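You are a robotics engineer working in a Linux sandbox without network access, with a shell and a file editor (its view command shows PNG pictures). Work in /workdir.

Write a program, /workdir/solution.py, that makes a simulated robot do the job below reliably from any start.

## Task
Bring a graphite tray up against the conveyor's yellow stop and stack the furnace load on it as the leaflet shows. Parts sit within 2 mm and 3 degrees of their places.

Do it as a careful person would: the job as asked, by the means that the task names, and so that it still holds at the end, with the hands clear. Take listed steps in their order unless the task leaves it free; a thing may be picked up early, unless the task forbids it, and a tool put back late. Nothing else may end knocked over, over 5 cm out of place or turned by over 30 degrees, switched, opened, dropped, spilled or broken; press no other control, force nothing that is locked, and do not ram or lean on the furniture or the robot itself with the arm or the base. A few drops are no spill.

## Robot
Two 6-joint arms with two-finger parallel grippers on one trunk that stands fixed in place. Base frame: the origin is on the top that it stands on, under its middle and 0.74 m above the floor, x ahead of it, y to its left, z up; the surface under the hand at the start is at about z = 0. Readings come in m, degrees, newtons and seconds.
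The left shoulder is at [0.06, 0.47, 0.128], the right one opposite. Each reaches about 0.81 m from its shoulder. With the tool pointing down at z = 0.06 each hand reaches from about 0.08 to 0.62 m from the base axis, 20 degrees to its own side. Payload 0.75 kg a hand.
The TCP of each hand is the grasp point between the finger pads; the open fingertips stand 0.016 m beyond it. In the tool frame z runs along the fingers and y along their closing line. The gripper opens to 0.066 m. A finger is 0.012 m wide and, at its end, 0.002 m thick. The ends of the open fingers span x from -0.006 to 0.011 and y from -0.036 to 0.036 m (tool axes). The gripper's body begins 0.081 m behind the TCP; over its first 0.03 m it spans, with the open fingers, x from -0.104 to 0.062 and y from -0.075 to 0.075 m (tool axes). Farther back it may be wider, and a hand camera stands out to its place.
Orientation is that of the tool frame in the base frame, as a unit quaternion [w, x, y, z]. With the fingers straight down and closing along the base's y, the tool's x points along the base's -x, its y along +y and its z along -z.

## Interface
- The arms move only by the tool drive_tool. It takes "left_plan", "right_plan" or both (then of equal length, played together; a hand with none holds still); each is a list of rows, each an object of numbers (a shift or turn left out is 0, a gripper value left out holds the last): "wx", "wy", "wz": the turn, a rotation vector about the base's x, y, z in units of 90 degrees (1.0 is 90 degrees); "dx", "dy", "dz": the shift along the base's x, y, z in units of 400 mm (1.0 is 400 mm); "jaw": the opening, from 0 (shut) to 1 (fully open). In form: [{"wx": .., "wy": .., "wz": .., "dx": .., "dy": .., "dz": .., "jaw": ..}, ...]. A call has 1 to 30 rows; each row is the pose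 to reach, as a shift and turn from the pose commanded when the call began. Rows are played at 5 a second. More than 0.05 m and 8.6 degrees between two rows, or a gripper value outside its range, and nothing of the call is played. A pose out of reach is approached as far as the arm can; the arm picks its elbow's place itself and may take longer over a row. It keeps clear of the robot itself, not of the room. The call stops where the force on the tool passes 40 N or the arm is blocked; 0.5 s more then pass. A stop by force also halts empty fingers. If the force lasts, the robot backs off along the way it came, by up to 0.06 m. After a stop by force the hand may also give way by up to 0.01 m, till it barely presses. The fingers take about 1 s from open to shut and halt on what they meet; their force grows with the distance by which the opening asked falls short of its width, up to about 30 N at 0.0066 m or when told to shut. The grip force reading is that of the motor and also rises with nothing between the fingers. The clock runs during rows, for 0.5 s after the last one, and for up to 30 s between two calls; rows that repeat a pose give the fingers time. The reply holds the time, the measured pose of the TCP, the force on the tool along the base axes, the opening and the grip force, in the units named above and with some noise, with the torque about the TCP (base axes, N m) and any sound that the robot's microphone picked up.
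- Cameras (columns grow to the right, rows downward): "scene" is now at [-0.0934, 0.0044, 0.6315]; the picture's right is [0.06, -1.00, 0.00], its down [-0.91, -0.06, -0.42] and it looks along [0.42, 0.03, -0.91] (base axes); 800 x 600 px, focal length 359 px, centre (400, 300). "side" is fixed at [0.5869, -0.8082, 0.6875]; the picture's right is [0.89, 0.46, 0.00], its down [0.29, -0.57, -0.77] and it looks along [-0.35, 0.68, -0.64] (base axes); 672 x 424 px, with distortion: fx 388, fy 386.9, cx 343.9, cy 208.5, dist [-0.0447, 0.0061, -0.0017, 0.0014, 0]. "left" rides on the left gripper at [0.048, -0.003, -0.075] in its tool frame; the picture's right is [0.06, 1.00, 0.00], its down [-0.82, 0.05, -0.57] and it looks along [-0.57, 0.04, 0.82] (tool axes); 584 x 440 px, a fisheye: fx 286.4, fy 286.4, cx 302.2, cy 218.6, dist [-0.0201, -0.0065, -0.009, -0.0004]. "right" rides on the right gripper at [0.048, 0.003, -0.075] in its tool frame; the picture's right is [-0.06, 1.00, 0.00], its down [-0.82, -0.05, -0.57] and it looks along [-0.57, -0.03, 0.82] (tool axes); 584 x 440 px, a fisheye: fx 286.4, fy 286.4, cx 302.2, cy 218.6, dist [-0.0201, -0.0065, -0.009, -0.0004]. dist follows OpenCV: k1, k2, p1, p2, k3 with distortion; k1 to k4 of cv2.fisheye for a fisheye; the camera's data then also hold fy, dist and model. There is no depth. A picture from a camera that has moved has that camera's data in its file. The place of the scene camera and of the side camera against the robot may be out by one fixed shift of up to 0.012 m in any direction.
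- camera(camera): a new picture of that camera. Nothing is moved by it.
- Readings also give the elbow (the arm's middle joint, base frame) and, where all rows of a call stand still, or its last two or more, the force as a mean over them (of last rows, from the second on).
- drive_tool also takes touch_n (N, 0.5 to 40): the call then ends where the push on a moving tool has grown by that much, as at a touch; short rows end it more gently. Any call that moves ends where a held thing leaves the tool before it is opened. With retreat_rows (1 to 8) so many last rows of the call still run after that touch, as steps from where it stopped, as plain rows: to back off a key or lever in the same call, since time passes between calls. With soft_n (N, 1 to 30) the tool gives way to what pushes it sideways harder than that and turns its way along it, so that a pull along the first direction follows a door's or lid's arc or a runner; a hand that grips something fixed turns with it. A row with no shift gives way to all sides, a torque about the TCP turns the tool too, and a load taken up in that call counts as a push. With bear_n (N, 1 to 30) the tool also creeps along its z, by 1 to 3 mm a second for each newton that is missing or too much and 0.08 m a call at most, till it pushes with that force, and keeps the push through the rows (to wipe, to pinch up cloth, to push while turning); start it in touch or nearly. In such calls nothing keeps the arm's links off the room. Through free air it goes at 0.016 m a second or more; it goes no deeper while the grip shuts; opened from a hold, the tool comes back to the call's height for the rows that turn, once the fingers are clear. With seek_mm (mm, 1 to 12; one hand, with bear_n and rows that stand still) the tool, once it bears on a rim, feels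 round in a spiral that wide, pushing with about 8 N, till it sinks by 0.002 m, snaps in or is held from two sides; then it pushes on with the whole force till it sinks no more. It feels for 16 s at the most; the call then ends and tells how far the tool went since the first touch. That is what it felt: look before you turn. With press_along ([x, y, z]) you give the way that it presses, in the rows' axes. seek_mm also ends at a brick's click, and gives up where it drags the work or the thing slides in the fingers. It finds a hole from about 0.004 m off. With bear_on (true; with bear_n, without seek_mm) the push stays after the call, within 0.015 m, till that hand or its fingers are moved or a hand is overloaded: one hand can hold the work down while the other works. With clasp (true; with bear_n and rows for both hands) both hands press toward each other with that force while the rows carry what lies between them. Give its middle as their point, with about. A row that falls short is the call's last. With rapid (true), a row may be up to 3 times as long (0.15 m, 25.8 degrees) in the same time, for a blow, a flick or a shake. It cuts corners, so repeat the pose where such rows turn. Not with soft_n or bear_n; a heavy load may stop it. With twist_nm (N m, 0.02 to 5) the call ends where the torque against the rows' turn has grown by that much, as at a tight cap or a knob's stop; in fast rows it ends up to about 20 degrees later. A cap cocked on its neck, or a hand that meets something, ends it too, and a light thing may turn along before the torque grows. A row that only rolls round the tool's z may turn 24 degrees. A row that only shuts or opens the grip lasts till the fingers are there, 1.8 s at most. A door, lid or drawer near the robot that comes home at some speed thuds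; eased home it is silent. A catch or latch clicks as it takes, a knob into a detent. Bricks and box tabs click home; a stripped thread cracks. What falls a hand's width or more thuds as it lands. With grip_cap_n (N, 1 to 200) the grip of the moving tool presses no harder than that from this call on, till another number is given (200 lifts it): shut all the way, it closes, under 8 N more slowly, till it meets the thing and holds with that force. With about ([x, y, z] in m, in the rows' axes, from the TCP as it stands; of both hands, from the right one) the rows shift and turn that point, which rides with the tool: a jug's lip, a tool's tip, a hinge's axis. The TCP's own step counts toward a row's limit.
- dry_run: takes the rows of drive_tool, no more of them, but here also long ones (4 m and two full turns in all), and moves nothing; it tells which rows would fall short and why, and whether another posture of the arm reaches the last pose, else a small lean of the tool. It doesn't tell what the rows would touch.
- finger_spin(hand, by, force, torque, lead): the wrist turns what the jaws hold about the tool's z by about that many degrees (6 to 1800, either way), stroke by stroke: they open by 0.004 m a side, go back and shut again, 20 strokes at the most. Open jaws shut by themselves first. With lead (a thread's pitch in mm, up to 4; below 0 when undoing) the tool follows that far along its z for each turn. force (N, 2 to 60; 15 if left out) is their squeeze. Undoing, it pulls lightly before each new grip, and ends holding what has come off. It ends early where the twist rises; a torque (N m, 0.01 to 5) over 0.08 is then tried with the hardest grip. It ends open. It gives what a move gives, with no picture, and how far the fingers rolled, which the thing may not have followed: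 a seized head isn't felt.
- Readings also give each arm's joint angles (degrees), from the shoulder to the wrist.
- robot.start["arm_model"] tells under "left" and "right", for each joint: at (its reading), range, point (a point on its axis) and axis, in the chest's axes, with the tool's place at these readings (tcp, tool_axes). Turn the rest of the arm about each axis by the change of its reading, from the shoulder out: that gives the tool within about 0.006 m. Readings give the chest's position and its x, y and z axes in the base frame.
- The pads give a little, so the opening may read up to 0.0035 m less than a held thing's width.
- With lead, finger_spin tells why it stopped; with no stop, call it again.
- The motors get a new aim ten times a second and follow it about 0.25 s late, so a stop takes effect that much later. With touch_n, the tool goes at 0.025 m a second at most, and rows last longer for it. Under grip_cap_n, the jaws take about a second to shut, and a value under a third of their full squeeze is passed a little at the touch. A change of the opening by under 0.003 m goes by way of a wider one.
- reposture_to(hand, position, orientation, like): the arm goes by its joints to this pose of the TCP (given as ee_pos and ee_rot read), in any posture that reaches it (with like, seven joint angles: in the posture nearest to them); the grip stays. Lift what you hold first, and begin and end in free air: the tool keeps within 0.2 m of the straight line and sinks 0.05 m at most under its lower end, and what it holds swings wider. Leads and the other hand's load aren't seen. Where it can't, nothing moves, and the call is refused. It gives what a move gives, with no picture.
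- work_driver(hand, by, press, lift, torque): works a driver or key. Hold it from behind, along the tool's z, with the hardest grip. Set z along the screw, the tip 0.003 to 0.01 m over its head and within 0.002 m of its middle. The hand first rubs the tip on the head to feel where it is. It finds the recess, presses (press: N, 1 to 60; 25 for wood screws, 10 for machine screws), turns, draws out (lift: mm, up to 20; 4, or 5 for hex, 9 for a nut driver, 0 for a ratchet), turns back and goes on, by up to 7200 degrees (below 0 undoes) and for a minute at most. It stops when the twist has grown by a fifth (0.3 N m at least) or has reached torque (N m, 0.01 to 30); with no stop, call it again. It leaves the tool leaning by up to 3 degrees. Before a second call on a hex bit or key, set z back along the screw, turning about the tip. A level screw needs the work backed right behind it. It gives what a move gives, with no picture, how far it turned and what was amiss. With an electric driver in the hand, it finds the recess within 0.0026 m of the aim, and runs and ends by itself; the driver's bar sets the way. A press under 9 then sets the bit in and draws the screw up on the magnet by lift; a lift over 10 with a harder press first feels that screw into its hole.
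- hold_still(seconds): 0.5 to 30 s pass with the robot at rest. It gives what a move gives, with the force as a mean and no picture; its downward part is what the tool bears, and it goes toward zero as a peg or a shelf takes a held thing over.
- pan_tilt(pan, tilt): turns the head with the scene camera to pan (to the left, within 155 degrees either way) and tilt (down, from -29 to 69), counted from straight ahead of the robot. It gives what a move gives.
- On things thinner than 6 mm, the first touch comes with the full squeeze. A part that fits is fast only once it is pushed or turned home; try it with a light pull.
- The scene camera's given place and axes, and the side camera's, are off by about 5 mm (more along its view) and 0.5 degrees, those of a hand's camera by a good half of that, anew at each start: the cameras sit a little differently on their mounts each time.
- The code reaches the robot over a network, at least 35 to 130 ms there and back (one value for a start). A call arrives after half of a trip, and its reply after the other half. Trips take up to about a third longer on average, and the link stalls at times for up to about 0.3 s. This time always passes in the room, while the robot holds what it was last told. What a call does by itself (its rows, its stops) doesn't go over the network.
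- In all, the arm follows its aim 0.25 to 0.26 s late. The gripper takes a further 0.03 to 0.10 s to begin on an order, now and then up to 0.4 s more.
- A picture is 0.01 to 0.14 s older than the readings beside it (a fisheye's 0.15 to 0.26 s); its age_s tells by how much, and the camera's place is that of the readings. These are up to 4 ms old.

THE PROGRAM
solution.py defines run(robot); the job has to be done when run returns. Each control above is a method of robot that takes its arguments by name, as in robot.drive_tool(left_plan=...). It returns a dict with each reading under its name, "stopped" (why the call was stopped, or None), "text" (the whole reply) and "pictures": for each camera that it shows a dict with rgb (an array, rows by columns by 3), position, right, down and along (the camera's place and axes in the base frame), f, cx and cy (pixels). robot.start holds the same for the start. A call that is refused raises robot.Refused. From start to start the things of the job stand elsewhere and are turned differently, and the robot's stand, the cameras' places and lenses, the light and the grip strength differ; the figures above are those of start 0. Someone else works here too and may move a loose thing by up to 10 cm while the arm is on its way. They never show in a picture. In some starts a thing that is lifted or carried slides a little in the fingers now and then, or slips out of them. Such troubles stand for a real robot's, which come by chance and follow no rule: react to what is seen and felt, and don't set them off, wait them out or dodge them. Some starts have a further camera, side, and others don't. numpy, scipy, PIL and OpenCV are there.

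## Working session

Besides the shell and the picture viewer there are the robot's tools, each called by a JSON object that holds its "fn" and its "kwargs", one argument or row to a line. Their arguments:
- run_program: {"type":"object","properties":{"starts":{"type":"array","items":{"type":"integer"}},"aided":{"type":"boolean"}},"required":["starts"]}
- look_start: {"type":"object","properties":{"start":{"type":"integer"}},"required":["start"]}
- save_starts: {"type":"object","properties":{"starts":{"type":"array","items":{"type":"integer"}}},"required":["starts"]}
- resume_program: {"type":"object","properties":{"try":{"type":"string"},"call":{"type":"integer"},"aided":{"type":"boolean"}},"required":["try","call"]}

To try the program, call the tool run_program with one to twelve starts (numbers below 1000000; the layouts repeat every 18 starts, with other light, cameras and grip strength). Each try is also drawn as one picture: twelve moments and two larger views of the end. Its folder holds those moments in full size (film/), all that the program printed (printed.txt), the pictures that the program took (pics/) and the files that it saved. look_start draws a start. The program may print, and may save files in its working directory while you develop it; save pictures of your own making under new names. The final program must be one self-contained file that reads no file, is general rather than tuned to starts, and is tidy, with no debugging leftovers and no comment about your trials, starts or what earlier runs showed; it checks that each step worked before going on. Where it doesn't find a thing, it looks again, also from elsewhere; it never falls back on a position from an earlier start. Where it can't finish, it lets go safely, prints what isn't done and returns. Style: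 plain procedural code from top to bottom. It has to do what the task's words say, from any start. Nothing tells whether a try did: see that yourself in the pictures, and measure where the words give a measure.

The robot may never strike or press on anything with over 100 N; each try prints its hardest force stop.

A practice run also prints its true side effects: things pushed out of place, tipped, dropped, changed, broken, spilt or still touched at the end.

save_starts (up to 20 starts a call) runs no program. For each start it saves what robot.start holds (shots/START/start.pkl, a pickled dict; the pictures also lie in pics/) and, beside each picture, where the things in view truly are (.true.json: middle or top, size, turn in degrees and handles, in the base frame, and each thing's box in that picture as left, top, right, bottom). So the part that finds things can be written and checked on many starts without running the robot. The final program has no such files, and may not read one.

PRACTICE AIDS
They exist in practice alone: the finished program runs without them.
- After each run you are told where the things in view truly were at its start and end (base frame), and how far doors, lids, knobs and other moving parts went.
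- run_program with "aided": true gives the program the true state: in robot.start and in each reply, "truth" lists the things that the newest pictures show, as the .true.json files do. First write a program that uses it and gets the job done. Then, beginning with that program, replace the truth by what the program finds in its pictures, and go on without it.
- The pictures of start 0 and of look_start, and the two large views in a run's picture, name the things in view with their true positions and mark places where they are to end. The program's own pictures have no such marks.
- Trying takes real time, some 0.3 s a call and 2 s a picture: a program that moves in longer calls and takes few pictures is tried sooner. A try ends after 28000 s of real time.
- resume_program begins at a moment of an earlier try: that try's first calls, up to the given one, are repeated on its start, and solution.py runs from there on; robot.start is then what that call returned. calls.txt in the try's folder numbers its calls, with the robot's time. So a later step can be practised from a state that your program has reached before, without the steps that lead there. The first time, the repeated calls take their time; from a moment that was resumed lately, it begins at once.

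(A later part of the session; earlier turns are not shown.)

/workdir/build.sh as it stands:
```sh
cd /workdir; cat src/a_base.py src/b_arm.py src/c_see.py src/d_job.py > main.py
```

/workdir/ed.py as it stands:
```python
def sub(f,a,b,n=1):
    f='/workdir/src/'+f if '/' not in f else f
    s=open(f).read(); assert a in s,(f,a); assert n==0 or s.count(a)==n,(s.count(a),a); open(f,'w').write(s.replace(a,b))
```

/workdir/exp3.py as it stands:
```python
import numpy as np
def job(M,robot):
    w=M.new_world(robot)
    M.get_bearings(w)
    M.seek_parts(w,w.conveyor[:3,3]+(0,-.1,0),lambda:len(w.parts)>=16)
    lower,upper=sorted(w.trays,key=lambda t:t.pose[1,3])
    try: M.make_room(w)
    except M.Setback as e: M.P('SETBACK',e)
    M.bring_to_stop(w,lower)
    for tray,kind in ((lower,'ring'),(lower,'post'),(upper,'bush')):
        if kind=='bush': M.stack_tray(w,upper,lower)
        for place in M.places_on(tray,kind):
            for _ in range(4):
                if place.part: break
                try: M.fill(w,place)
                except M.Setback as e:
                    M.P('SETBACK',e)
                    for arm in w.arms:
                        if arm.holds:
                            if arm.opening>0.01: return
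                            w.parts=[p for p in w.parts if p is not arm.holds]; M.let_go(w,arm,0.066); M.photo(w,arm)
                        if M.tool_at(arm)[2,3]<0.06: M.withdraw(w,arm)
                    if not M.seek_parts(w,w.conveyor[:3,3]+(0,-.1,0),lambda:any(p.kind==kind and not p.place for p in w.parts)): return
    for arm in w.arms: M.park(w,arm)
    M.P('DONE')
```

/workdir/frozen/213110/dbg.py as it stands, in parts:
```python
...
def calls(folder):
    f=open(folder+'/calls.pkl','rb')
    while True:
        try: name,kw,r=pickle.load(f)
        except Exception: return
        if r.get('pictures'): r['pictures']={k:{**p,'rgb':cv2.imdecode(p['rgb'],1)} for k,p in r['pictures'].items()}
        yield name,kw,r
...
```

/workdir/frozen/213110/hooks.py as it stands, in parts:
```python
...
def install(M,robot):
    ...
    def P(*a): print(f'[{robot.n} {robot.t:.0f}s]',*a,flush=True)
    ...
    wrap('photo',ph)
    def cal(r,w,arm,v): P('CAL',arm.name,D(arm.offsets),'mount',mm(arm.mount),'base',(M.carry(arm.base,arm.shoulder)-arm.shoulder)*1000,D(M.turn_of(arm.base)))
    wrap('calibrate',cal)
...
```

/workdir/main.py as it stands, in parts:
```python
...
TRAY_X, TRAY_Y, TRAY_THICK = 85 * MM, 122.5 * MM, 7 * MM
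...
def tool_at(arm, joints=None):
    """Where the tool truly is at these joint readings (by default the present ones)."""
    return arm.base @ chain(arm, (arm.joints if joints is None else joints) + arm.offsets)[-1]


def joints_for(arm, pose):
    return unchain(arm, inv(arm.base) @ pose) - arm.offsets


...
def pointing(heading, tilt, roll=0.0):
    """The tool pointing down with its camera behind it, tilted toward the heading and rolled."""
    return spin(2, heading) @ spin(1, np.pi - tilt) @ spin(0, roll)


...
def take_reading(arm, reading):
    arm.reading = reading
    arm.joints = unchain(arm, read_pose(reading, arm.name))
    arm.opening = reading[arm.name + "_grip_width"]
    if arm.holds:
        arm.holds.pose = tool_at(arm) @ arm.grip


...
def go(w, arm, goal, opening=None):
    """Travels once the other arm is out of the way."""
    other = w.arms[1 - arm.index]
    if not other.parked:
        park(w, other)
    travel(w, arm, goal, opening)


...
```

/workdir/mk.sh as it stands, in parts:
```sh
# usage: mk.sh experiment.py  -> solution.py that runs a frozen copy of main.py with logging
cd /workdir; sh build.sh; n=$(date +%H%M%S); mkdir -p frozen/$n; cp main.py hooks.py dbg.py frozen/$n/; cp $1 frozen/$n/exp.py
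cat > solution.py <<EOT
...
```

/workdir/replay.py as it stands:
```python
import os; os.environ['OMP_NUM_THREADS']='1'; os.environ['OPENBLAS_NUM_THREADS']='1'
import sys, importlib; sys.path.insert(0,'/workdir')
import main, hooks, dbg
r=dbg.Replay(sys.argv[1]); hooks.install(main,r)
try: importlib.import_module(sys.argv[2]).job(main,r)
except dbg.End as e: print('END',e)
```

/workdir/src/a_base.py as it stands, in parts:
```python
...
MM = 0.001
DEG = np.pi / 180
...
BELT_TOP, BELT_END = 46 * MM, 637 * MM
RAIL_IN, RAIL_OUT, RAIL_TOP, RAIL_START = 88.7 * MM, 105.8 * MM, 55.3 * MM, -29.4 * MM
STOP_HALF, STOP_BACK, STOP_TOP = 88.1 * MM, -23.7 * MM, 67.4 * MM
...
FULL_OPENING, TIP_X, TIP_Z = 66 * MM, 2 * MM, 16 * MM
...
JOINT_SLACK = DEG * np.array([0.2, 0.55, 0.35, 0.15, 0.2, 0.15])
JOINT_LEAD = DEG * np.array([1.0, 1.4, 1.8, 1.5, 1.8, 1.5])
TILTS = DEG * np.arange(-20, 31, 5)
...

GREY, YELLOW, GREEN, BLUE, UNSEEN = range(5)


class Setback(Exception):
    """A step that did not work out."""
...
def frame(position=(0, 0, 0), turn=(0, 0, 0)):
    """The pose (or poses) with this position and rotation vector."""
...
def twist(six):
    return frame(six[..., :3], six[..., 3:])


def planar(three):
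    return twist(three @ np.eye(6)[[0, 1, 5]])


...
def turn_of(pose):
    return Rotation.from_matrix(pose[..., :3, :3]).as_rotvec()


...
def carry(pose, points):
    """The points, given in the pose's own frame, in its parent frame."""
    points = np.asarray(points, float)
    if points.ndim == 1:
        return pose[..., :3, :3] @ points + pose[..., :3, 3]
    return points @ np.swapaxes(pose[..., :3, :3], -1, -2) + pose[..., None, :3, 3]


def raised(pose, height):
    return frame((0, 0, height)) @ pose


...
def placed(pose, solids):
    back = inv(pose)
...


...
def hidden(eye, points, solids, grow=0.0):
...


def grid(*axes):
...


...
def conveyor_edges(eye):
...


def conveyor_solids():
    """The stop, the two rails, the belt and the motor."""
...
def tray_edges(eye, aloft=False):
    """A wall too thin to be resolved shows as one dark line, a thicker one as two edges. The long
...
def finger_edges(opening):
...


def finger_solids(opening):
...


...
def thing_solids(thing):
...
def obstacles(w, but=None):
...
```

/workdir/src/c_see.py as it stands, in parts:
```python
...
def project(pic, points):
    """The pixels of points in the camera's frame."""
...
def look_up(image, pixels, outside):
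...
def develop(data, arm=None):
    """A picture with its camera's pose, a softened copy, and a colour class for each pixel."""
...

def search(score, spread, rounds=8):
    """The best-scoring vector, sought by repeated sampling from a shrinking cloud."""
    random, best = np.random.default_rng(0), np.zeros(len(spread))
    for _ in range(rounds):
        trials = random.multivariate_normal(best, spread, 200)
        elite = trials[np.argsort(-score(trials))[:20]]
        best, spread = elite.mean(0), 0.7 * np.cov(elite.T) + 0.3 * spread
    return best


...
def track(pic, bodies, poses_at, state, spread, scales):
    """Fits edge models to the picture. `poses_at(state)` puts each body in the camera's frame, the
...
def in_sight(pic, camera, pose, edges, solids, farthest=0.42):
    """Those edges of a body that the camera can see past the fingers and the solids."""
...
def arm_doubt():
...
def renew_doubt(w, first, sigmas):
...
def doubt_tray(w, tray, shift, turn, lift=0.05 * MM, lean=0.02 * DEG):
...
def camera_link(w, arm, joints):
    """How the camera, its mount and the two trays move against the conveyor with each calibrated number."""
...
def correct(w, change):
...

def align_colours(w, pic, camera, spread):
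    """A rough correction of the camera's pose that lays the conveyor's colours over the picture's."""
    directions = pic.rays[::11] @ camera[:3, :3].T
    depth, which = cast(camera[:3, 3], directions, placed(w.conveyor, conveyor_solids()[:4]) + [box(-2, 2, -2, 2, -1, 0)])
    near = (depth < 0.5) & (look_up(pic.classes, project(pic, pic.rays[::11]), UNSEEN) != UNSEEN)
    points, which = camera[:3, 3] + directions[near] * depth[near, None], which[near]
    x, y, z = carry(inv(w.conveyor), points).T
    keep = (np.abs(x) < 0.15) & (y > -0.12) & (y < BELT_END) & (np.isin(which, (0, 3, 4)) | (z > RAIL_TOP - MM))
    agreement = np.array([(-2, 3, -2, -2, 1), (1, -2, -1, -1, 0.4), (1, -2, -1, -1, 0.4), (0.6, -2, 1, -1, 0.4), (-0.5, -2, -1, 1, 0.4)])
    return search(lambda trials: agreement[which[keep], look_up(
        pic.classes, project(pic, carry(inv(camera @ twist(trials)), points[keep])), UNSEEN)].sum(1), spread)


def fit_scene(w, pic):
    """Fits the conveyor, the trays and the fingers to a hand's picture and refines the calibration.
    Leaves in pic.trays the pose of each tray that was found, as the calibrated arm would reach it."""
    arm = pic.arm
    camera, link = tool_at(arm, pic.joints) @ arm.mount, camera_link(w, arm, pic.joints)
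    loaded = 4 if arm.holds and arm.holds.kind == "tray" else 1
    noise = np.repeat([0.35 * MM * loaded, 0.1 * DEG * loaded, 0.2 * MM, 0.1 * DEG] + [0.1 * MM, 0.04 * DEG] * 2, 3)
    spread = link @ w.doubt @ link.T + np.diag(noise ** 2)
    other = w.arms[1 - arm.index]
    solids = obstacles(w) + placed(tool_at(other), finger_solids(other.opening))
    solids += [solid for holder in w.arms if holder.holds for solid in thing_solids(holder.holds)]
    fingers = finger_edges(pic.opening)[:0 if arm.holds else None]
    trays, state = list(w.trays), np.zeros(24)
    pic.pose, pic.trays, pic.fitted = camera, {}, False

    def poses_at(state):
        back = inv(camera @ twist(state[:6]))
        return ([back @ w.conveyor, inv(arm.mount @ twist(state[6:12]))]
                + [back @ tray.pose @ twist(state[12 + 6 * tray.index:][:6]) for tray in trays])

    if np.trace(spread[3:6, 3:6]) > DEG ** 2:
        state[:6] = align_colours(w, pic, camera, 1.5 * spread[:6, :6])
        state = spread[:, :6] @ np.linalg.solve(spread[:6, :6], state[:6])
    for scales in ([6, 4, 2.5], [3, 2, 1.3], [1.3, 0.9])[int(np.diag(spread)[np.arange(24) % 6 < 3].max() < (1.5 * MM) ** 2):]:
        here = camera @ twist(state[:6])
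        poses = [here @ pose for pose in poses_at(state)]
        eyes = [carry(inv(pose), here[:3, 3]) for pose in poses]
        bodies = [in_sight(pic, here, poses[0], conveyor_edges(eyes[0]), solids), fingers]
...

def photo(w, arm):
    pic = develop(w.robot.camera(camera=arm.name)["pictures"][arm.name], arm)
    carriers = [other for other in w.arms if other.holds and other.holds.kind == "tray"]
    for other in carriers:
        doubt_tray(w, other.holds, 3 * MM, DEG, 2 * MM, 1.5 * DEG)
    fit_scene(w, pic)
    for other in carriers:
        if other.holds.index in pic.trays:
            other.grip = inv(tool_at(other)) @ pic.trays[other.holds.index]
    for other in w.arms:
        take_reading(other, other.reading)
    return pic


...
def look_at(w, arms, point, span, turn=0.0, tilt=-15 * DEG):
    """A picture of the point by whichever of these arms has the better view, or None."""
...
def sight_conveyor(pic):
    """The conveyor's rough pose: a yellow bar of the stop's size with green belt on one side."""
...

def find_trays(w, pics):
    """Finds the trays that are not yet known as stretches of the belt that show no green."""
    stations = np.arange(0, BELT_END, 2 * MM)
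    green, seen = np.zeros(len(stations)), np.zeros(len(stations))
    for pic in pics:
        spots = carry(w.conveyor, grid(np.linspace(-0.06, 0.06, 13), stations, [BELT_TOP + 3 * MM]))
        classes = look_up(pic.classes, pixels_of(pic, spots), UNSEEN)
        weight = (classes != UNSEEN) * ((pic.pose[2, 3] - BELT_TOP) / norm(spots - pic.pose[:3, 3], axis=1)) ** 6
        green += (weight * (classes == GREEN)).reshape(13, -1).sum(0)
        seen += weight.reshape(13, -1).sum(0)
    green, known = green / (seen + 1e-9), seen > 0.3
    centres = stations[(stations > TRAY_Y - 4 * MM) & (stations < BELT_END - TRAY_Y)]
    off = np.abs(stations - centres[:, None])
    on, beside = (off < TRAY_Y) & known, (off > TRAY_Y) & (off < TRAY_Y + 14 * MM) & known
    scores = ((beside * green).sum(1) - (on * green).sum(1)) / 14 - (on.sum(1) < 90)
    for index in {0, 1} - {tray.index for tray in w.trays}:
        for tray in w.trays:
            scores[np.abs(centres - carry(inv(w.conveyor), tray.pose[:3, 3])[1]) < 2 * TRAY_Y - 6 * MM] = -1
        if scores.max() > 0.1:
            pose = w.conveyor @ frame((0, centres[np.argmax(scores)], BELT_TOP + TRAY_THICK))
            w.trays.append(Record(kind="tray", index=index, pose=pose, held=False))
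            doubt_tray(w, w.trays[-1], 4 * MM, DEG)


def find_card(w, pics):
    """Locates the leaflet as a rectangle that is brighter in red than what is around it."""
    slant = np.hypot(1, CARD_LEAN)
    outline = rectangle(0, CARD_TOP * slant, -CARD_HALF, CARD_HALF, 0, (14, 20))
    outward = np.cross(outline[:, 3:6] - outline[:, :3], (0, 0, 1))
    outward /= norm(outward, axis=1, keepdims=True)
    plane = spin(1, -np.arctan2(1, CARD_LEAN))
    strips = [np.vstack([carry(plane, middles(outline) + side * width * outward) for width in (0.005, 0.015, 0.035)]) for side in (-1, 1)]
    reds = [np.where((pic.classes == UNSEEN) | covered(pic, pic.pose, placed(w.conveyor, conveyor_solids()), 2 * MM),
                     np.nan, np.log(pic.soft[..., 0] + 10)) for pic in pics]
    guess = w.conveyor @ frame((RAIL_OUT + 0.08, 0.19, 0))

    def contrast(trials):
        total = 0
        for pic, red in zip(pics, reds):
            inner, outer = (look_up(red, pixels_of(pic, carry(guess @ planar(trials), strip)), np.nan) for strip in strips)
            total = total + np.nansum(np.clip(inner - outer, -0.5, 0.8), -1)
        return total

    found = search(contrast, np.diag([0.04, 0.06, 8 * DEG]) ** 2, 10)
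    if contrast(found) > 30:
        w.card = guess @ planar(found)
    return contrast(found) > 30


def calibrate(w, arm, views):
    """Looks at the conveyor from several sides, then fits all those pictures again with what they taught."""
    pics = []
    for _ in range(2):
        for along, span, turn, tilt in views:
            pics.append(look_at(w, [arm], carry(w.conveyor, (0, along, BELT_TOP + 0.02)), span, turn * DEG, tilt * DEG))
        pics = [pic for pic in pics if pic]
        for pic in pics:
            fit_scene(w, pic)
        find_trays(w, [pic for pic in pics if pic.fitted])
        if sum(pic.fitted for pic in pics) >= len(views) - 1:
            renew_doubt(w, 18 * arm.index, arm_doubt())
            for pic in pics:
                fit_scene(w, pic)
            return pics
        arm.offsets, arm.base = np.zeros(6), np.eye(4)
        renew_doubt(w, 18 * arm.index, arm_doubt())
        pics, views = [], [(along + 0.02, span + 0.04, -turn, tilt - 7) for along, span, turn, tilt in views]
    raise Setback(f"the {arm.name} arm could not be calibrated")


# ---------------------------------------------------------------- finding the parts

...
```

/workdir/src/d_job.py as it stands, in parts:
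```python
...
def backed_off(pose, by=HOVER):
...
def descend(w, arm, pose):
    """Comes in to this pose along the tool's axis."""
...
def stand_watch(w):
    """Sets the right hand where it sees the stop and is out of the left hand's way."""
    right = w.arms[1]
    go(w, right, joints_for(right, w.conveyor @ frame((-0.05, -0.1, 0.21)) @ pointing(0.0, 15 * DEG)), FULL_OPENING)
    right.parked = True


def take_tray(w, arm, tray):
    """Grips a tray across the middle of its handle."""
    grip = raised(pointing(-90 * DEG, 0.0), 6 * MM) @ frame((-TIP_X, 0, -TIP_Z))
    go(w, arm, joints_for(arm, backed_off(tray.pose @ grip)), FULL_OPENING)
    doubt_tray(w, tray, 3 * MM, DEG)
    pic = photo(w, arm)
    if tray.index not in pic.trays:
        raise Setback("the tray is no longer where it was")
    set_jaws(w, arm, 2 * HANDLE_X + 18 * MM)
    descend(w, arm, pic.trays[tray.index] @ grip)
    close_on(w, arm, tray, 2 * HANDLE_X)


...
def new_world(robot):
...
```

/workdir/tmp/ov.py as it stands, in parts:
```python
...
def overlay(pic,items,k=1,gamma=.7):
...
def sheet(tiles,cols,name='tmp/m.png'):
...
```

```bash
cd /workdir; python - <<'E'
from ed import sub
sub('d_job.py','w.conveyor @ frame((-0.05, -0.1, 0.21)) @ pointing(0.0, 15 * DEG)), FULL_OPENING)\n','w.conveyor @ frame((0, -0.065, 0.155)) @ pointing(-90 * DEG, -42 * DEG)), FULL_OPENING)\n    photo(w, right)\n')
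sub('c_see.py','''def search(score, spread, rounds=8):
    """The best-scoring vector, sought by repeated sampling from a shrinking cloud."""
    random, best = np.random.default_rng(0), np.zeros(len(spread))
    for _ in range(rounds):
        trials = random.multivariate_normal(best, spread, 200)''','''def search(score, spread, rounds=8):
    """The best-scoring vector, sought by repeated sampling from a shrinking cloud."""
    best = np.zeros(len(spread))
    for _ in range(rounds):
        trials = RANDOM.multivariate_normal(best, spread, 200)''')
sub('a_base.py','GREY, YELLOW, GREEN, BLUE, UNSEEN = range(5)\n','GREY, YELLOW, GREEN, BLUE, UNSEEN = range(5)\nRANDOM = np.random.default_rng(0)\n')
s=open('src/c_see.py').read()
a=s.index('def align_colours'); b=s.index('def photo(')
s=s[:a]+'''def align_colours(w, pic, camera, spread):
    """A rough correction of the camera's pose that lays the conveyor's colours over the picture's."""
    across, along = np.linspace(-0.08, 0.08, 14), np.arange(-0.1, BELT_END, 0.012)
    marks = [(grid(across, (-0.021, -0.012, -0.003), [STOP_TOP]), (-2, 3, -2, -2, 0)),
             (grid(across, (STOP_BACK, 0), (0.052, 0.061)), (-2, 3, -2, -2, 0)),
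             (grid(across, (-0.035, -0.05, -0.075, -0.11), [0]), (0, -3, -2, 1, 0)),
             (grid(across, (0.008, 0.02, 0.04, 0.07), [BELT_TOP]), (0.5, -3, 1, -2, 0)),
             (grid((-0.103, -0.092, 0.092, 0.103), along[6:], [RAIL_TOP]), (1, -2, -1, -1, 0.4)),
             (grid((-0.085, -0.05, 0.05, 0.085), along[9:], [BELT_TOP]), (0.6, -2, 1, -1, 0.4)),
             (grid((-0.15, -0.125, -0.11, 0.11, 0.125, 0.15), along, [0]), (-0.5, -2, -1, 1, 0.4))]
    points = carry(w.conveyor, np.vstack([points for points, _ in marks]))
    agreement = np.vstack([np.tile(scores, (len(points), 1)) for points, scores in marks])
    keep = (norm(points - camera[:3, 3], axis=1) < 0.45) & ~hidden(camera[:3, 3], points, placed(w.conveyor, conveyor_solids()), -MM)
    points, agreement, firmness = points[keep], agreement[keep], inv(spread)
    return search(lambda trials: agreement[np.arange(len(points)), look_up(
        pic.classes, project(pic, carry(inv(camera @ twist(trials)), points)), UNSEEN)].sum(1)
        - 3 * ((trials @ firmness) * trials).sum(1), spread, 10)


def fit_scene(w, pic):
    """Fits the conveyor, the trays and the fingers to a hand's picture and refines the calibration.
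    Leaves in pic.trays the pose of each tray that was found, as the calibrated arm would reach it."""
    arm, other = pic.arm, w.arms[1 - pic.arm.index]
    camera, link = tool_at(arm, pic.joints) @ arm.mount, camera_link(w, arm, pic.joints)
    noise = np.repeat([0.35 * MM, 0.1 * DEG, 0.2 * MM, 0.1 * DEG] + [0.1 * MM, 0.04 * DEG] * 2, 3)
    spread = link @ w.doubt @ link.T + np.diag(noise ** 2)
    solids = obstacles(w) + placed(tool_at(other), finger_solids(other.opening))
    solids += [solid for holder in w.arms if holder.holds for solid in thing_solids(holder.holds)]
    fingers = finger_edges(pic.opening)[:0 if arm.holds else None]
    lost = np.trace(spread[3:6, 3:6]) > DEG ** 2
    pic.pose, pic.trays, pic.fitted = camera, {}, False

    def poses_at(state):
        back = inv(camera @ twist(state[:6]))
        return ([back @ w.conveyor, inv(arm.mount @ twist(state[6:12]))]
                + [back @ tray.pose @ twist(state[12 + 6 * tray.index:][:6]) for tray in trays])

    for _ in range(6 if lost else 1):
        trays, state = list(w.trays), np.zeros(24)
        if lost:
            state = spread[:, :6] @ np.linalg.solve(spread[:6, :6], align_colours(w, pic, camera, 1.5 * spread[:6, :6]))
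        for scales in ([6, 4, 2.5], [3, 2, 1.3], [1.3, 0.9])[int(np.diag(spread)[np.arange(24) % 6 < 3].max() < (1.5 * MM) ** 2):]:
            here = camera @ twist(state[:6])
            poses = [here @ pose for pose in poses_at(state)]
            eyes = [carry(inv(pose), here[:3, 3]) for pose in poses]
            bodies = [in_sight(pic, here, poses[0], conveyor_edges(eyes[0]), solids), fingers]
            bodies += [in_sight(pic, here, pose, tray_edges(eye, pose[2, 3] > RAIL_TOP + 8 * MM), solids, 0.33)
                       for pose, eye in zip(poses[2:], eyes[2:])]
            state, information, matched, shown = track(pic, bodies, poses_at, state, spread, scales)
            if scales[0] == 3:
                trays = [tray for tray, m, s in zip(trays, matched[2:], shown[2:]) if s > 20 and m > 0.35 * s]
        pic.matched, pic.shown = matched, shown
        pic.fitted = shown.sum() - shown[1] > 60 and matched[0] >= (0.8 if lost else 0.7) * shown[0] - 5
        pic.fitted &= matched.sum() - matched[1] > 0.55 * (shown.sum() - shown[1])
        if pic.fitted:
            break
    else:
        return
    gain = w.doubt @ link.T
    conveyor, _, *seen = poses_at(state)
    correct(w, gain @ np.linalg.solve(spread, state))
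    w.doubt -= gain @ np.linalg.solve(np.eye(24) + information @ spread, information) @ gain.T
    w.doubt = (w.doubt + w.doubt.T) / 2
    pic.pose = tool_at(arm, pic.joints) @ arm.mount
    pic.conveyor = pic.pose @ conveyor
    pic.trays = {tray.index: pic.pose @ pose for tray, pose, m, s in zip(trays, seen, matched[2:], shown[2:]) if s > 60 and m > 0.5 * s}


'''+s[b:]
open('src/c_see.py','w').write(s)
E
sh build.sh; cat > tmp/lock.py <<'E'
from ov import *
import copy,glob,time
rng=np.random.default_rng(1)
for run in sys.argv[1:]:
    it=dbg.calls(run); start=next(it)[2]; w=M.new_world(M.Record(start=start)); pics={'left':[],'right':[]}; conv=None
    for i,(n,kw,r) in enumerate(it):
        if n!='camera':
            for a in w.arms: M.take_reading(a,r)
        elif kw['camera']=='scene': conv=M.sight_conveyor(M.develop(r['pictures']['scene']))
        elif len(pics[kw['camera']])<(5 if kw['camera']=='left' else 4):
            a=w.arms[kw['camera']=='right']; pics[a.name].append((r['pictures'][a.name],a.reading))
        if i>32: break
    out=[]
    for name in ('left','right'):
      for trial in range(3):
        w=M.new_world(M.Record(start=start)); w.conveyor=conv@M.planar(rng.normal(size=3)*(trial>0)*(8*MM,8*MM,1*DEG)); M.renew_doubt(w,48,[15*MM,15*MM,2*DEG]); a=w.arms[name=='right']
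        if trial: a.offsets=rng.normal(size=6)*M.arm_doubt()[:6]*.6
        o=''
        for d,rd in pics[name]:
            M.take_reading(a,rd); pic=M.develop(d,a); c=[0]; oa=M.align_colours
            def ac(*x): c[0]+=1; return oa(*x)
            M.align_colours=ac; M.fit_scene(w,pic); M.align_colours=oa
            o+=f"{int(pic.matched[0]/(pic.shown[0]+1e-9)*100)}{'' if pic.fitted else '!'}{'x%d'%c[0] if c[0]>1 else ''} "
        out.append(o)
    print(run[5:],'| '.join(out),flush=True)
E
(python tmp/lock.py runs/008_start{0,2,3,5} runs/007_start{1,13} > tmp/o1 &  time python tmp/lock.py runs/009_start{1,2,4,5} runs/007_start{2,5}; wait; cat tmp/o1)
```

```text
009_start1 96 93 96 97 96 | 96 93 96 97 95 | 96 93 96 97 95 | 97 92 95 96 | 97 92 94 96 | 97 92 95 96 
009_start2 93 90 95 95 92 | 93 90 95 95 92 | 93x3 90 95 95 92 | 95 92 93 94 | 94 92 93 94 | 95 92 93 94 
009_start4 92 84 90 40! 51! | 92 84 91 40! 51! | 92 84 79 40! 51! | | | 
009_start5 93 92 95 95 94 | 93 92 95 95 94 | 93 92 95 95 93 | 87 93 91 95 | 87 93 91 95 | 87 93 90 95 
008_start0 94 92 96 97 93 | 94 92 96 97 93 | 94 92 96 97 93 | 94 93 93 92 | 94 93 93 92 | 94 93 93 92 
008_start2 92 90 94 95 92 | 93 90 94 95 92 | 93 90 94 95 92 | 94 92 92 94 | 95 92 92 94 | 95 92 92 94 
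008_start3 96 90 96 96 94 | 96 90 96 96 94 | 96 90 96 96 94 | 95 94 93 92 | 95 95 93 92 | 95 94 93 92 
008_start5 93 93 95 94 94 | 93 93 95 94 94 | 93 93 95 94 94 | 86 90 90 93 | 86 90 90 93 | 85 90 90 93 
007_start1 96 93 96 97 95 | 96 93 96 97 95 | 96 93 96 97 95 | 96 93 94 96 | 96 93 94 96 | 96 93 94 96 
007_start13 96 93 96 97 95 | 96 93 96 97 95 | 96 93 96 97 95 | 95 94 93 94 | 95 94 93 94 | 95 94 93 94 Traceback (most recent call last):
  File "/workdir/tmp/lock.py", line 16, in <module>
    w=M.new_world(M.Record(start=start)); w.conveyor=conv@M.planar(rng.normal(size=3)*(trial>0)*(8*MM,8*MM,1*DEG)); M.renew_doubt(w,48,[15*MM,15*MM,2*DEG]); a=w.arms[name=='right']
                                                     ~~~~^~~~~~~~~~~~~~~~~~~~~~~~~~~~~~~~~~~~~~~~~~~~~~~~~~~~~~~~~
ValueError: matmul: Input operand 0 does not have enough dimensions (has 0, gufunc core with signature (n?,k),(k,m?)->(n?,m?) requires 1)

real	0m19.688s
user	0m18.844s
sys	0m0.394s
```

```bash
cd /workdir; cat > tmp/d1.py <<'E'
from ov import *
T=[]
it=dbg.calls('runs/009_start4'); start=next(it)[2]; w=M.new_world(M.Record(start=start))
for i,(n,kw,r) in enumerate(it):
    if n!='camera':
        for a in w.arms: M.take_reading(a,r)
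    elif kw['camera']=='scene': w.conveyor=M.sight_conveyor(M.develop(r['pictures']['scene'])); M.renew_doubt(w,48,[15*MM,15*MM,2*DEG])
    else:
        a=w.arms[0]; pic=M.develop(r['pictures']['left'],a); M.fit_scene(w,pic)
        link=M.camera_link(w,a,pic.joints); sd=np.sqrt(np.diag(link@w.doubt@link.T))[:6]
        print(i,pic.fitted,pic.matched/pic.shown,np.degrees(a.joints).round(),np.degrees(a.offsets),w.conveyor[:3,3]*1000,np.degrees(M.turn_of(w.conveyor))[2],sd[:3]*1000,np.degrees(sd[3:]))
        if i in (8,12,14): T.append(overlay(pic,[(w.conveyor,M.conveyor_edges,(255,0,0))]))
sheet(T,3)
for run in ('007_start2','007_start5'):
    print([(i,kw['camera'],M.sight_conveyor(M.develop(r['pictures']['scene'])) is not None) for i,(n,kw,r) in enumerate(dbg.calls('runs/'+run)) if n=='camera' and kw['camera']=='scene'])
E
python tmp/d1.py
```

```text
6 True [0.93 0.77] [-65. -56.  47.   0. 101.  -1.] [-0.1  -0.49 -0.33 -3.28 -1.87 -1.64] [298.07 -53.2    0.  ] 0.01916944262023993 [1.   0.67 0.67] [0.19 0.21 0.13]
8 True [0.84 0.76] [-72. -42.  41.  10.  97. -50.] [-1.28 -0.55 -0.08 -3.05 -1.96 -4.15] [294.68 -53.48   0.  ] 1.7392779179430582 [0.53 0.52 0.4 ] [0.12 0.1  0.09]
10 True [0.89 0.76] [-57. -48.  52.  -1.  93.  54.] [-1.91  0.21 -0.68 -3.08 -2.43 -3.4 ] [283.37 -56.02   0.  ] 0.2006465716593403 [0.45 0.44 0.32] [0.11 0.11 0.08]
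12 False [0.39 0.71] [-48. -68.  73.  -7. 114. -10.] [-1.91  0.21 -0.68 -3.08 -2.43 -3.4 ] [283.37 -56.02   0.  ] 0.2006465716593403 [0.65 1.17 0.5 ] [0.11 0.2  0.12]
14 False [0.52 0.71] [  -8. -120.  119.    3.   98.   95.] [-1.91  0.21 -0.68 -3.08 -2.43 -3.4 ] [283.37 -56.02   0.  ] 0.2006465716593403 [2.91 1.11 1.91] [0.24 0.19 0.12]
16 True [0.94 0.77] [-58. -53.  34.  -0. 110.  -1.] [-2.08  0.17 -1.23 -3.06 -1.79 -2.77] [282.38 -55.54   0.  ] -0.5697751597125427 [0.47 0.47 0.3 ] [0.08 0.08 0.06]
18 True [0.95 0.75] [-60. -48.  39.  10. 109.  58.] [-1.93  0.06 -1.26 -2.89 -1.56 -3.06] [282.69 -55.2    0.  ] -0.2976371471936935 [0.36 0.32 0.2 ] [0.08 0.08 0.06]
20 True [0.91 0.72] [-67. -60.  60.   3.  94. -41.] [-2.03  0.42 -1.28 -2.87 -2.01 -2.31] [283.59 -54.45   0.  ] -1.0411644558727728 [0.33 0.34 0.21] [0.08 0.07 0.05]
22 False [0.31 0.76] [-55. -71.  71.  16. 120.  36.] [-2.03  0.42 -1.28 -2.87 -2.01 -2.31] [283.59 -54.45   0.  ] -1.0411644558727728 [0.83 0.43 0.42] [0.06 0.13 0.08]
24 False [0.52 0.66] [  -3. -100.   99.    1.  116.    3.] [-2.03  0.42 -1.28 -2.87 -2.01 -2.31] [283.59 -54.45   0.  ] -1.0411644558727728 [1.04 2.19 1.08] [0.19 0.23 0.08]
[]
[(5, 'scene', True)]
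```

View /workdir/tmp/m.png

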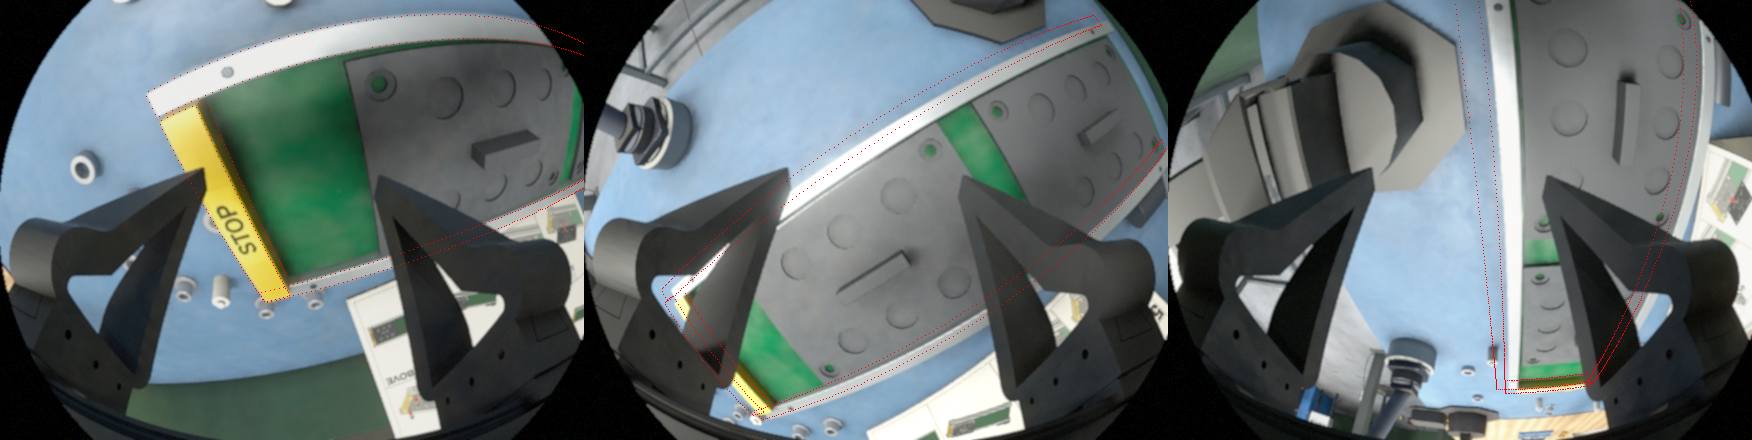

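```bash
cd /workdir; cat > tmp/d2.py <<'E'
from ov import *
from scipy.optimize import least_squares
import copy
run=sys.argv[1]; dy=float(sys.argv[2]); T=[]
it=dbg.calls(run); start=next(it)[2]; w=M.new_world(M.Record(start=start)); O=[]
for i,(n,kw,r) in enumerate(it):
    if n!='camera':
        for a in w.arms: M.take_reading(a,r)
    elif kw['camera']=='left' and i<26:
        a=w.arms[0]; w.conveyor=frame((0.3,-0.0928+dy,0)); a.offsets=np.zeros(6); a.base=np.eye(4); mount=a.mount.copy()
        M.renew_doubt(w,0,M.arm_doubt()); M.renew_doubt(w,48,[5*MM,5*MM,1*DEG])
        pic=M.develop(r['pictures']['left'],a); M.fit_scene(w,pic); a.mount=mount
        if pic.fitted: O.append((i,a.joints.copy(),inv(pic.conveyor)@pic.pose)); T.append(overlay(pic,[(pic.conveyor,M.conveyor_edges,(255,0,0))]))
        print(i,pic.fitted,pic.matched/pic.shown,pic.shown,r['pictures']['left']['age_s'])
a=w.arms[0]; conv=frame((0.3,-0.0928+dy,0)); m0=a.mount.copy()
def res(x,show=False):
    y=x*M.arm_doubt(); a.offsets=y[:6]; a.base=frame(a.shoulder)@M.twist(y[12:])@frame(-a.shoulder); R=[]
    for i,j,c in O:
        e=inv(conv@c)@M.tool_at(a,j)@m0@M.twist(y[6:12]); R.append(np.r_[e[:3,3]/MM,M.turn_of(e)/DEG/.3])
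        if show: print(i,np.degrees(j).round(),e[:3,3]/MM,M.turn_of(e)/DEG)
    if show: print(np.degrees(y[:6]),y[6:9]/MM,y[9:12]/DEG,y[12:15]/MM,y[15:]/DEG)
    return np.r_[np.ravel(R),x]
res(least_squares(res,np.zeros(18),loss='soft_l1').x,True)
sheet(T[:6],3)
E
python tmp/d2.py runs/009_start2 0;python tmp/d2.py runs/009_start4 0.05
```

```text
6 True [0.94 0.75] [335.67  76.8 ] 0.252
8 True [0.91 0.74] [309.86  76.77] 0.228
10 True [0.95 0.73] [274.7  76.8] 0.232
12 True [0.95 0.71] [372.07  76.31] 0.228
14 False [0.39 0.76] [279.67  76.85] 0.245
6 [-67. -50.  36.  -0. 105.  -1.] [ 0.3   0.39 -0.28] [ 0.19 -0.17 -0.01]
8 [-72. -46.  44.   8.  89. -50.] [-0.17 -0.02  0.72] [ 0.16 -0.01 -0.02]
10 [-58. -51.  53.  -3.  85.  51.] [-0.17  0.1  -0.16] [-0.02  0.03  0.04]
12 [-44. -64.  67.  -7. 109. -28.] [-0.19 -0.82  0.03] [-0.53  0.13  0.  ]
[ 0.42  0.09 -0.13 -2.39 -0.06  0.53] [ 1.78  1.43 -4.2 ] [-0.04  0.02 -0.02] [2.92 5.64 0.11] [-0.25  0.09  0.02]
6 True [0.93 0.76] [325.    77.66] 0.217
8 True [0.84 0.74] [331.58  77.65] 0.21
10 True [0.92 0.74] [250.    77.65] 0.207
12 True [0.93 0.69] [346.74  77.62] 0.202
14 True [0.95 0.7 ] [222.21  77.69] 0.22
16 True [0.94 0.76] [373.1   77.67] 0.205
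18 True [0.95 0.73] [319.9   77.61] 0.204
20 True [0.91 0.71] [362.43  77.65] 0.198
22 True [0.95 0.75] [449.15  77.63] 0.209
24 True [0.93 0.66] [274.11  77.63] 0.213
6 [-65. -56.  47.   0. 101.  -1.] [-0.09  0.7  -0.94] [ 0.51 -0.3  -0.08]
8 [-72. -42.  41.  10.  97. -50.] [-0.37 -0.03  0.32] [-0.08  0.03  0.02]
10 [-57. -48.  52.  -1.  93.  54.] [ 0.36  0.6  -0.36] [ 0.12 -0.73 -0.34]
12 [-48. -68.  73.  -7. 114. -10.] [-1.98 -0.65  0.83] [-0.38  0.77  0.27]
14 [  -8. -120.  119.    3.   98.   95.] [ 0.14 -8.14 -1.47] [-0.36  0.32  0.18]
16 [-58. -53.  34.  -0. 110.  -1.] [-0.67  1.86  0.3 ] [ 0.38 -0.25 -0.04]
18 [-60. -48.  39.  10. 109.  58.] [ 0.17 -0.41 -0.38] [-0.14 -0.58 -0.13]
20 [-67. -60.  60.   3.  94. -41.] [0.24 0.99 0.34] [ 0.26 -0.01  0.1 ]
22 [-55. -71.  71.  16. 120.  36.] [-0.28  0.52 -0.04] [ 0.16  0.29 -0.05]
24 [  -3. -100.   99.    1.  116.    3.] [ 6.76 -4.43  4.76] [-1.73  0.15  0.01]
[ 0.01 -0.16 -0.24 -2.89 -1.67 -2.43] [ 3.43 -1.2  -5.99] [0.05 0.18 0.04] [-0.99  5.14 -1.19] [0.01 0.12 0.  ]
```

View /workdir/tmp/m.png

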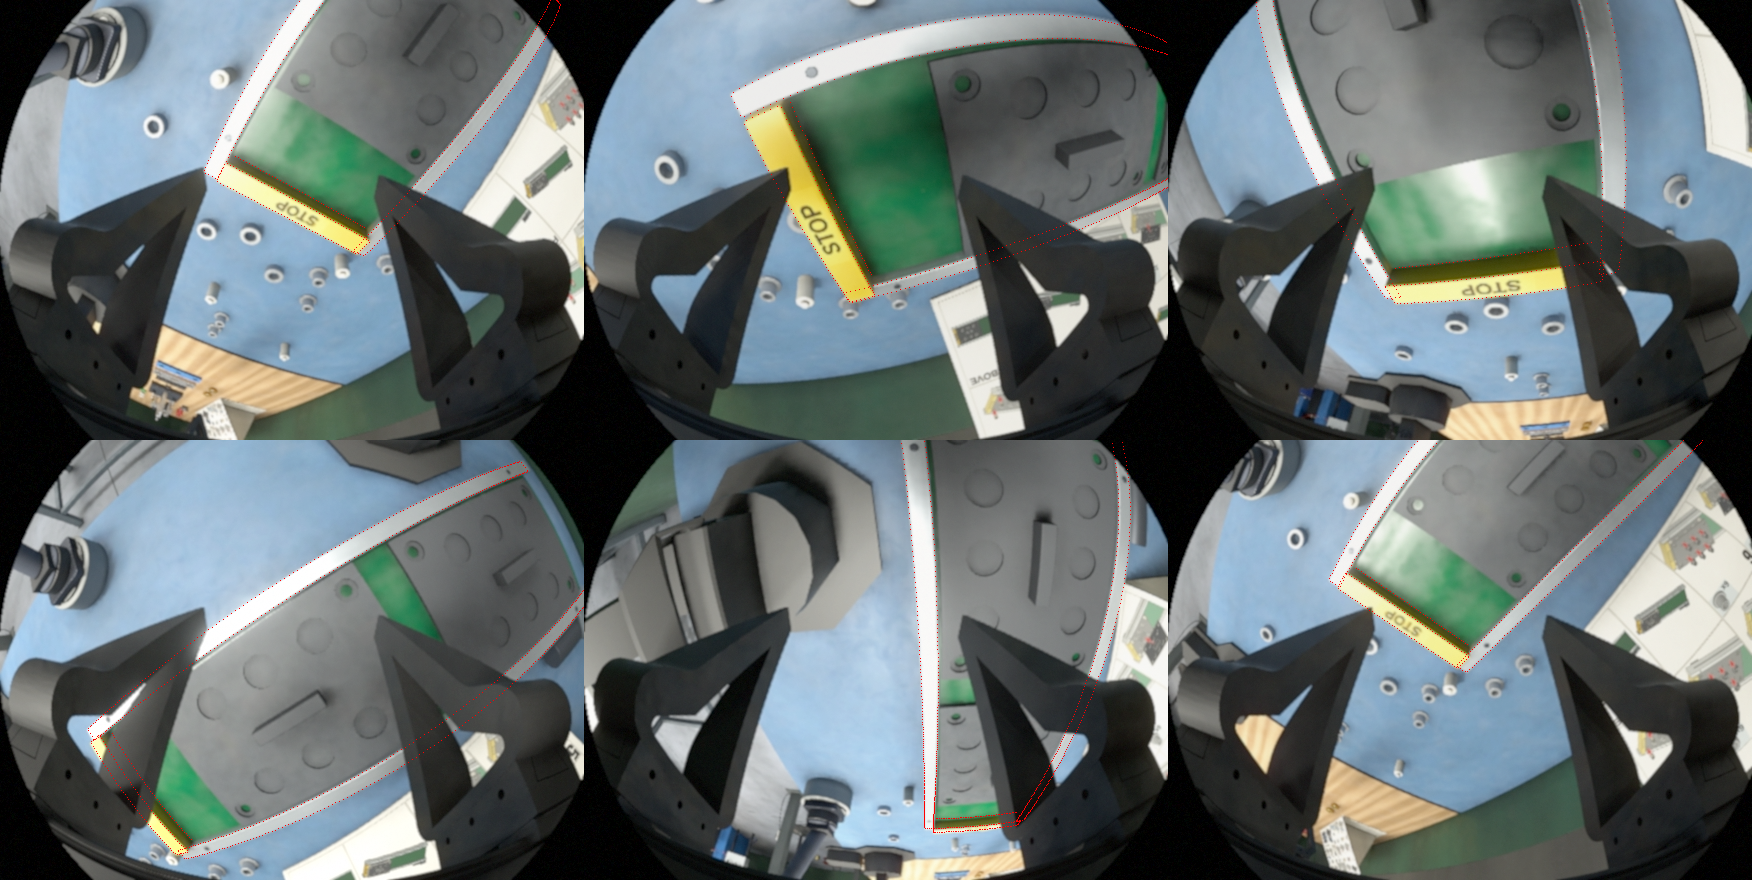

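```bash
cd /workdir; python - <<'E'
from ed import sub
sub('c_see.py','''    spread = link @ w.doubt @ link.T + np.diag(noise ** 2)
''','''    play = link[:, 18 * arm.index:][:, :6] * JOINT_PLAY
    spread = link @ w.doubt @ link.T + play @ play.T + np.diag(noise ** 2)
''')
sub('a_base.py','JOINT_LEAD =','JOINT_PLAY = DEG * np.array([0.1, 0.1, 0.1, 0.3, 0.3, 0.3])\nJOINT_LEAD =')
sub('c_see.py','lost = np.trace(spread[3:6, 3:6]) > DEG ** 2','lost = np.trace(spread[3:6, 3:6]) > (1.3 * DEG) ** 2')
s=open('src/c_see.py').read()
a=s.index('def calibrate('); b=s.index('# ---------------------------------------------------------------- finding the parts')
s=s[:a]+'''def calibrate(w, arm, views):
    """Looks at the conveyor from several sides, then fits all those pictures afresh with what they taught."""
    before, conveyor, doubt, trays = dict(vars(arm)), w.conveyor, w.doubt.copy(), list(w.trays)
    for _ in range(3):
        pics = [look_at(w, [arm], carry(w.conveyor, (0, along, BELT_TOP + 0.02)), span, turn * DEG, tilt * DEG)
                for along, span, turn, tilt in views]
        pics = sorted(filter(None, pics), key=lambda pic: pic.fitted)
        for _ in range(2):
            find_trays(w, [pic for pic in pics if pic.fitted])
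            renew_doubt(w, 18 * arm.index, arm_doubt())
            for pic in pics:
                fit_scene(w, pic)
        if sum(pic.fitted for pic in pics) >= len(views) - 1:
            return pics
        arm.offsets, arm.base, arm.mount = before["offsets"], before["base"], before["mount"]
        w.conveyor, w.doubt, w.trays = conveyor, doubt.copy(), list(trays)
        views = [(along + 0.02, span + 0.03, -turn, tilt - 7) for along, span, turn, tilt in views]
    raise Setback(f"the {arm.name} arm could not be calibrated")


'''+s[b:]
open('src/c_see.py','w').write(s)
E
sh build.sh; (python tmp/lock.py runs/008_start{0,2,3,5} > tmp/o1 &  time python tmp/lock.py runs/009_start{1,4,5}; wait; cat tmp/o1); for s in 1 4; do python replay.py runs/009_start$s exp3 2>&1 | grep -v travel | cut -c1-200 | head -16; done
```

```text
009_start1 96 93 96 97 97 | 96 93 96 97 97 | 96 94 96 97 97 | 97 92 95 96 | 97 92 95 96 | 97 92 95 96 
009_start4 92 84 92 47! 52! | 92 84 92 74 65! | 92x2 84 92 76 93 | | | 
009_start5 93 92 95 95 94 | 93 92 95 95 94 | 93 92 95 95 94 | 87 93 91 95 | 86 93 91 95 | 87 93 92 95 
008_start0 94 92 96 97 95 | 94 93 96 97 95 | 94 92 96 97 95 | 94 93 93 92 | 95 93 94 92 | 94 93 94 92 
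008_start2 93 90 94 95 94 | 93 90 94 95 94 | 92x2 90 94 95 94 | 94 92 93 94 | 94 92 92 94 | 95 92 92 94 
008_start3 96 90 96 97 95 | 96x2 90 96 97 96 | 96 91 96 97 95 | 95 95 93 93 | 95 94 93 93 | 95 95 93 93 
008_start5 93 93 95 95 96 | 93 93 95 95 96 | 93 93 95 95 96 | 86 90 90 93 | 86 90 89 93 | 85 90 90 93 
[5 6s] conveyor [304.03 -97.45   0.  ] [ 0.   0.  -0.1]
[7 12s] photo left True [0.97 0.8 ] [318  76] {} 
[9 15s] photo left True [0.94 0.78] [300  76] {} 
[11 20s] photo left True [0.96 0.79] [270  76] {} 
[13 25s] photo left True [0.98 0.75] [355  76] {} 
[15 29s] photo left True [0.97 0.8 ] [209  76] {} 
[15 29s] CAL left [ 1.05  0.49 -0.49 -0.45  3.27  2.93] mount [ 49.25  -4.67 -81.41] base [-1.01 -0.89 -2.53] [-0.25  0.2   0.04]
[18 39s] photo right True [0.97 0.77] [245  77] {} 
[20 42s] photo right True [0.92 0.71 0.84] [358  77  71] {1: (([  2.12, 224.74,  53.73]), ([ 0.19, -0.1 , -0.2 ]))} 
[22 47s] photo right True [0.95 0.77 0.88] [273  77 162] {1: (([  0.38, 224.19,  53.43]), ([-0.06,  0.02, -0.15]))} 
[24 51s] photo right True [0.96 0.74 0.9 ] [314  77  78] {1: (([ -1.36, 223.52,  51.73]), ([-0.19,  0.22, -0.12]))} 
[24 51s] CAL right [ 1.69 -0.09 -0.25 -3.39 -1.21  5.52] mount [ 46.57   3.29 -76.91] base [-0.63  0.61 -4.61] [0.2  0.32 0.06]
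[26 59s] photo right True [0.96 0.79 0.84] [205  77 107] {1: (([  1.14, 223.14,  53.37]), ([-0.09,  0.01, -0.12]))} 
[26 59s] card True [484.14 186.57   0.  ] [0.   0.   5.33]
[28 64s] photo right True [0.99 0.8 ] [137  77] {} 
[28 64s] parts bpprrrrr
[5 10s] conveyor [293.38 -53.2    0.  ] [0.  0.  0.6]
[7 16s] photo left True [0.93 0.77] [324  77] {} 
[9 19s] photo left True [0.84 0.76] [350  77] {} 
[11 24s] photo left True [0.93 0.76] [254  77] {} 
[13 29s] photo left True [0.77 0.7 ] [336  77] {} 
[15 33s] photo left True [0.93 0.71] [228  77] {} 
[15 33s] CAL left [-0.11  0.07 -0.64 -2.57 -2.15 -2.37] mount [ 50.7    1.17 -81.09] base [-0.59  0.49 -1.48] [-0.12  0.5   0.05]
END diverged at 16: drive_tool vs camera
real	0m10.787s
user	0m10.337s
sys	0m0.300s
```

```bash
cd /workdir; cat > tmp/moves.py <<'E'
import sys; sys.path.insert(0,'/workdir')
import dbg,numpy as np
for run in sys.argv[1:]:
    last=None
    for i,(n,kw,r) in enumerate(dbg.calls(run)):
        if 'left_ee_pos' in r: L,R,t=r['left_ee_pos'],r['right_ee_pos'],r['t']
        T=r.get('truth')
        if T and n=='camera' and kw['camera']=='left':
            T=T if isinstance(T,list) else T['things']
            cur=[x['centre'][1] for x in T if 'tray' in x['name']]
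            print(i,t,cur,L)
E
python tmp/moves.py runs/009_start1 | tail -8; tail -22 runs/009_start1/log.txt | head -8 | cut -c1-200
```

```text
7 11.5 [0.131, 0.398] [0.2578, 0.0316, 0.2196]
9 14.9 [0.131, 0.398] [0.24, -0.0276, 0.1605]
11 19.8 [0.131, 0.398] [0.3113, 0.0321, 0.1553]
13 24.9 [0.131, 0.398] [0.2959, 0.1929, 0.2029]
15 28.6 [0.131, 0.398] [0.2892, 0.4198, 0.2086]
60 144.4 [0.077, 0.398] [0.2964, 0.1199, 0.12]
[53 130s] settle 1 miss [-0.04 -0.26  0.01] bias [ 0.07 -0.69 -0.66 -0.05  0.13  0.05]
[54 131s] LOWERED bush [0.26 0.47 0.73] lean [-0.07  0.26] F [-2.9, -6.5, 11.2]
[57 136s] ASIDE
[58 140s] travel right [ 249.79 -192.89  210.  ] q [ 62. -88.  94. -11.  79.  59.] miss [ 0.14 -0.   -0.42  0.17  0.35  0.06]
[59 144s] travel left [296.84 130.18 124.89] q [-56. -66.  82.   1.  71.  31.] miss [-0.09  1.04  0.08  0.03  0.04  0.03]
[60 144s] photo left True [0.95 0.79 0.37] [318  76 203] {} 
Traceback (most recent call last):
  File "solution.py", line 7, in run
```

```bash
cd /workdir; python - <<'E'
from ed import sub
s=open('src/c_see.py').read()
s=s.replace('''def find_trays(w, pics):
    """Finds the trays that are not yet known as stretches of the belt that show no green."""''','''def tray_on_belt(w, pics, others):
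    """The rough pose of a tray besides these others, as a stretch of the belt that shows no green."""''')
a=s.index('    for index in {0, 1} - {tray.index'); b=s.index('def find_card')
s=s[:a]+'''    for tray in others:
        scores[np.abs(centres - carry(inv(w.conveyor), tray.pose[:3, 3])[1]) < 2 * TRAY_Y - 6 * MM] = -1
    return w.conveyor @ frame((0, centres[np.argmax(scores)], BELT_TOP + TRAY_THICK)) if scores.max() > 0.1 else None


def find_trays(w, pics):
    for index in range(len(w.trays), 2):
        pose = tray_on_belt(w, pics, w.trays)
        if pose is not None:
            w.trays.append(Record(kind="tray", index=index, pose=pose, held=False))
            doubt_tray(w, w.trays[-1], 4 * MM, DEG)


def refind_tray(w, tray):
    """Looks along the belt for a tray that is not where it was."""
    along, others = carry(inv(w.conveyor), tray.pose[:3, 3])[1], [other for other in w.trays if other is not tray]
    blind = Record(**{**vars(w), "trays": others})
    pics = [look_at(blind, w.arms[:1], carry(w.conveyor, (0, along + shift, BELT_TOP)), 0.28, 40 * DEG) for shift in (-0.1, 0.06)]
    pose = tray_on_belt(w, list(filter(None, pics)), others)
    if pose is None:
        raise Setback("a tray was not found")
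    tray.pose = pose
    doubt_tray(w, tray, 4 * MM, DEG)
    fit_scene(w, pics[-1])


'''+s[b:]
open('src/c_see.py','w').write(s)
sub('c_see.py','''    blind = Record(**{**vars(w), "trays": others})
    pics = [look_at(blind, w.arms[:1]''','''    tray.pose = raised(tray.pose, -1)
    pics = [look_at(w, w.arms[:1]''')
sub('d_job.py','''    go(w, arm, joints_for(arm, backed_off(tray.pose @ grip)), FULL_OPENING)
    doubt_tray(w, tray, 3 * MM, DEG)
    pic = photo(w, arm)
    if tray.index not in pic.trays:
        raise Setback("the tray is no longer where it was")
''','''    for _ in range(3):
        go(w, arm, joints_for(arm, backed_off(tray.pose @ grip)), FULL_OPENING)
        doubt_tray(w, tray, 3 * MM, DEG)
        pic = photo(w, arm)
        if tray.index in pic.trays:
            break
        refind_tray(w, tray)
    else:
        raise Setback("the tray cannot be made out")
''')
sub('d_job.py','''    descend(w, arm, pic.trays[tray.index] @ grip)
''','''    descend(w, arm, pic.trays[tray.index] @ grip)
    photo(w, arm)
''')
s=open('hooks.py').read()
s=s.replace("P('CAL',arm.name,","P('CAL',arm.name,[int(100*p.matched[0]/p.shown[0]) for p in r],")
open('hooks.py','w').write(s)
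E
sh mk.sh exp3.py
```

```text
(no output)
```

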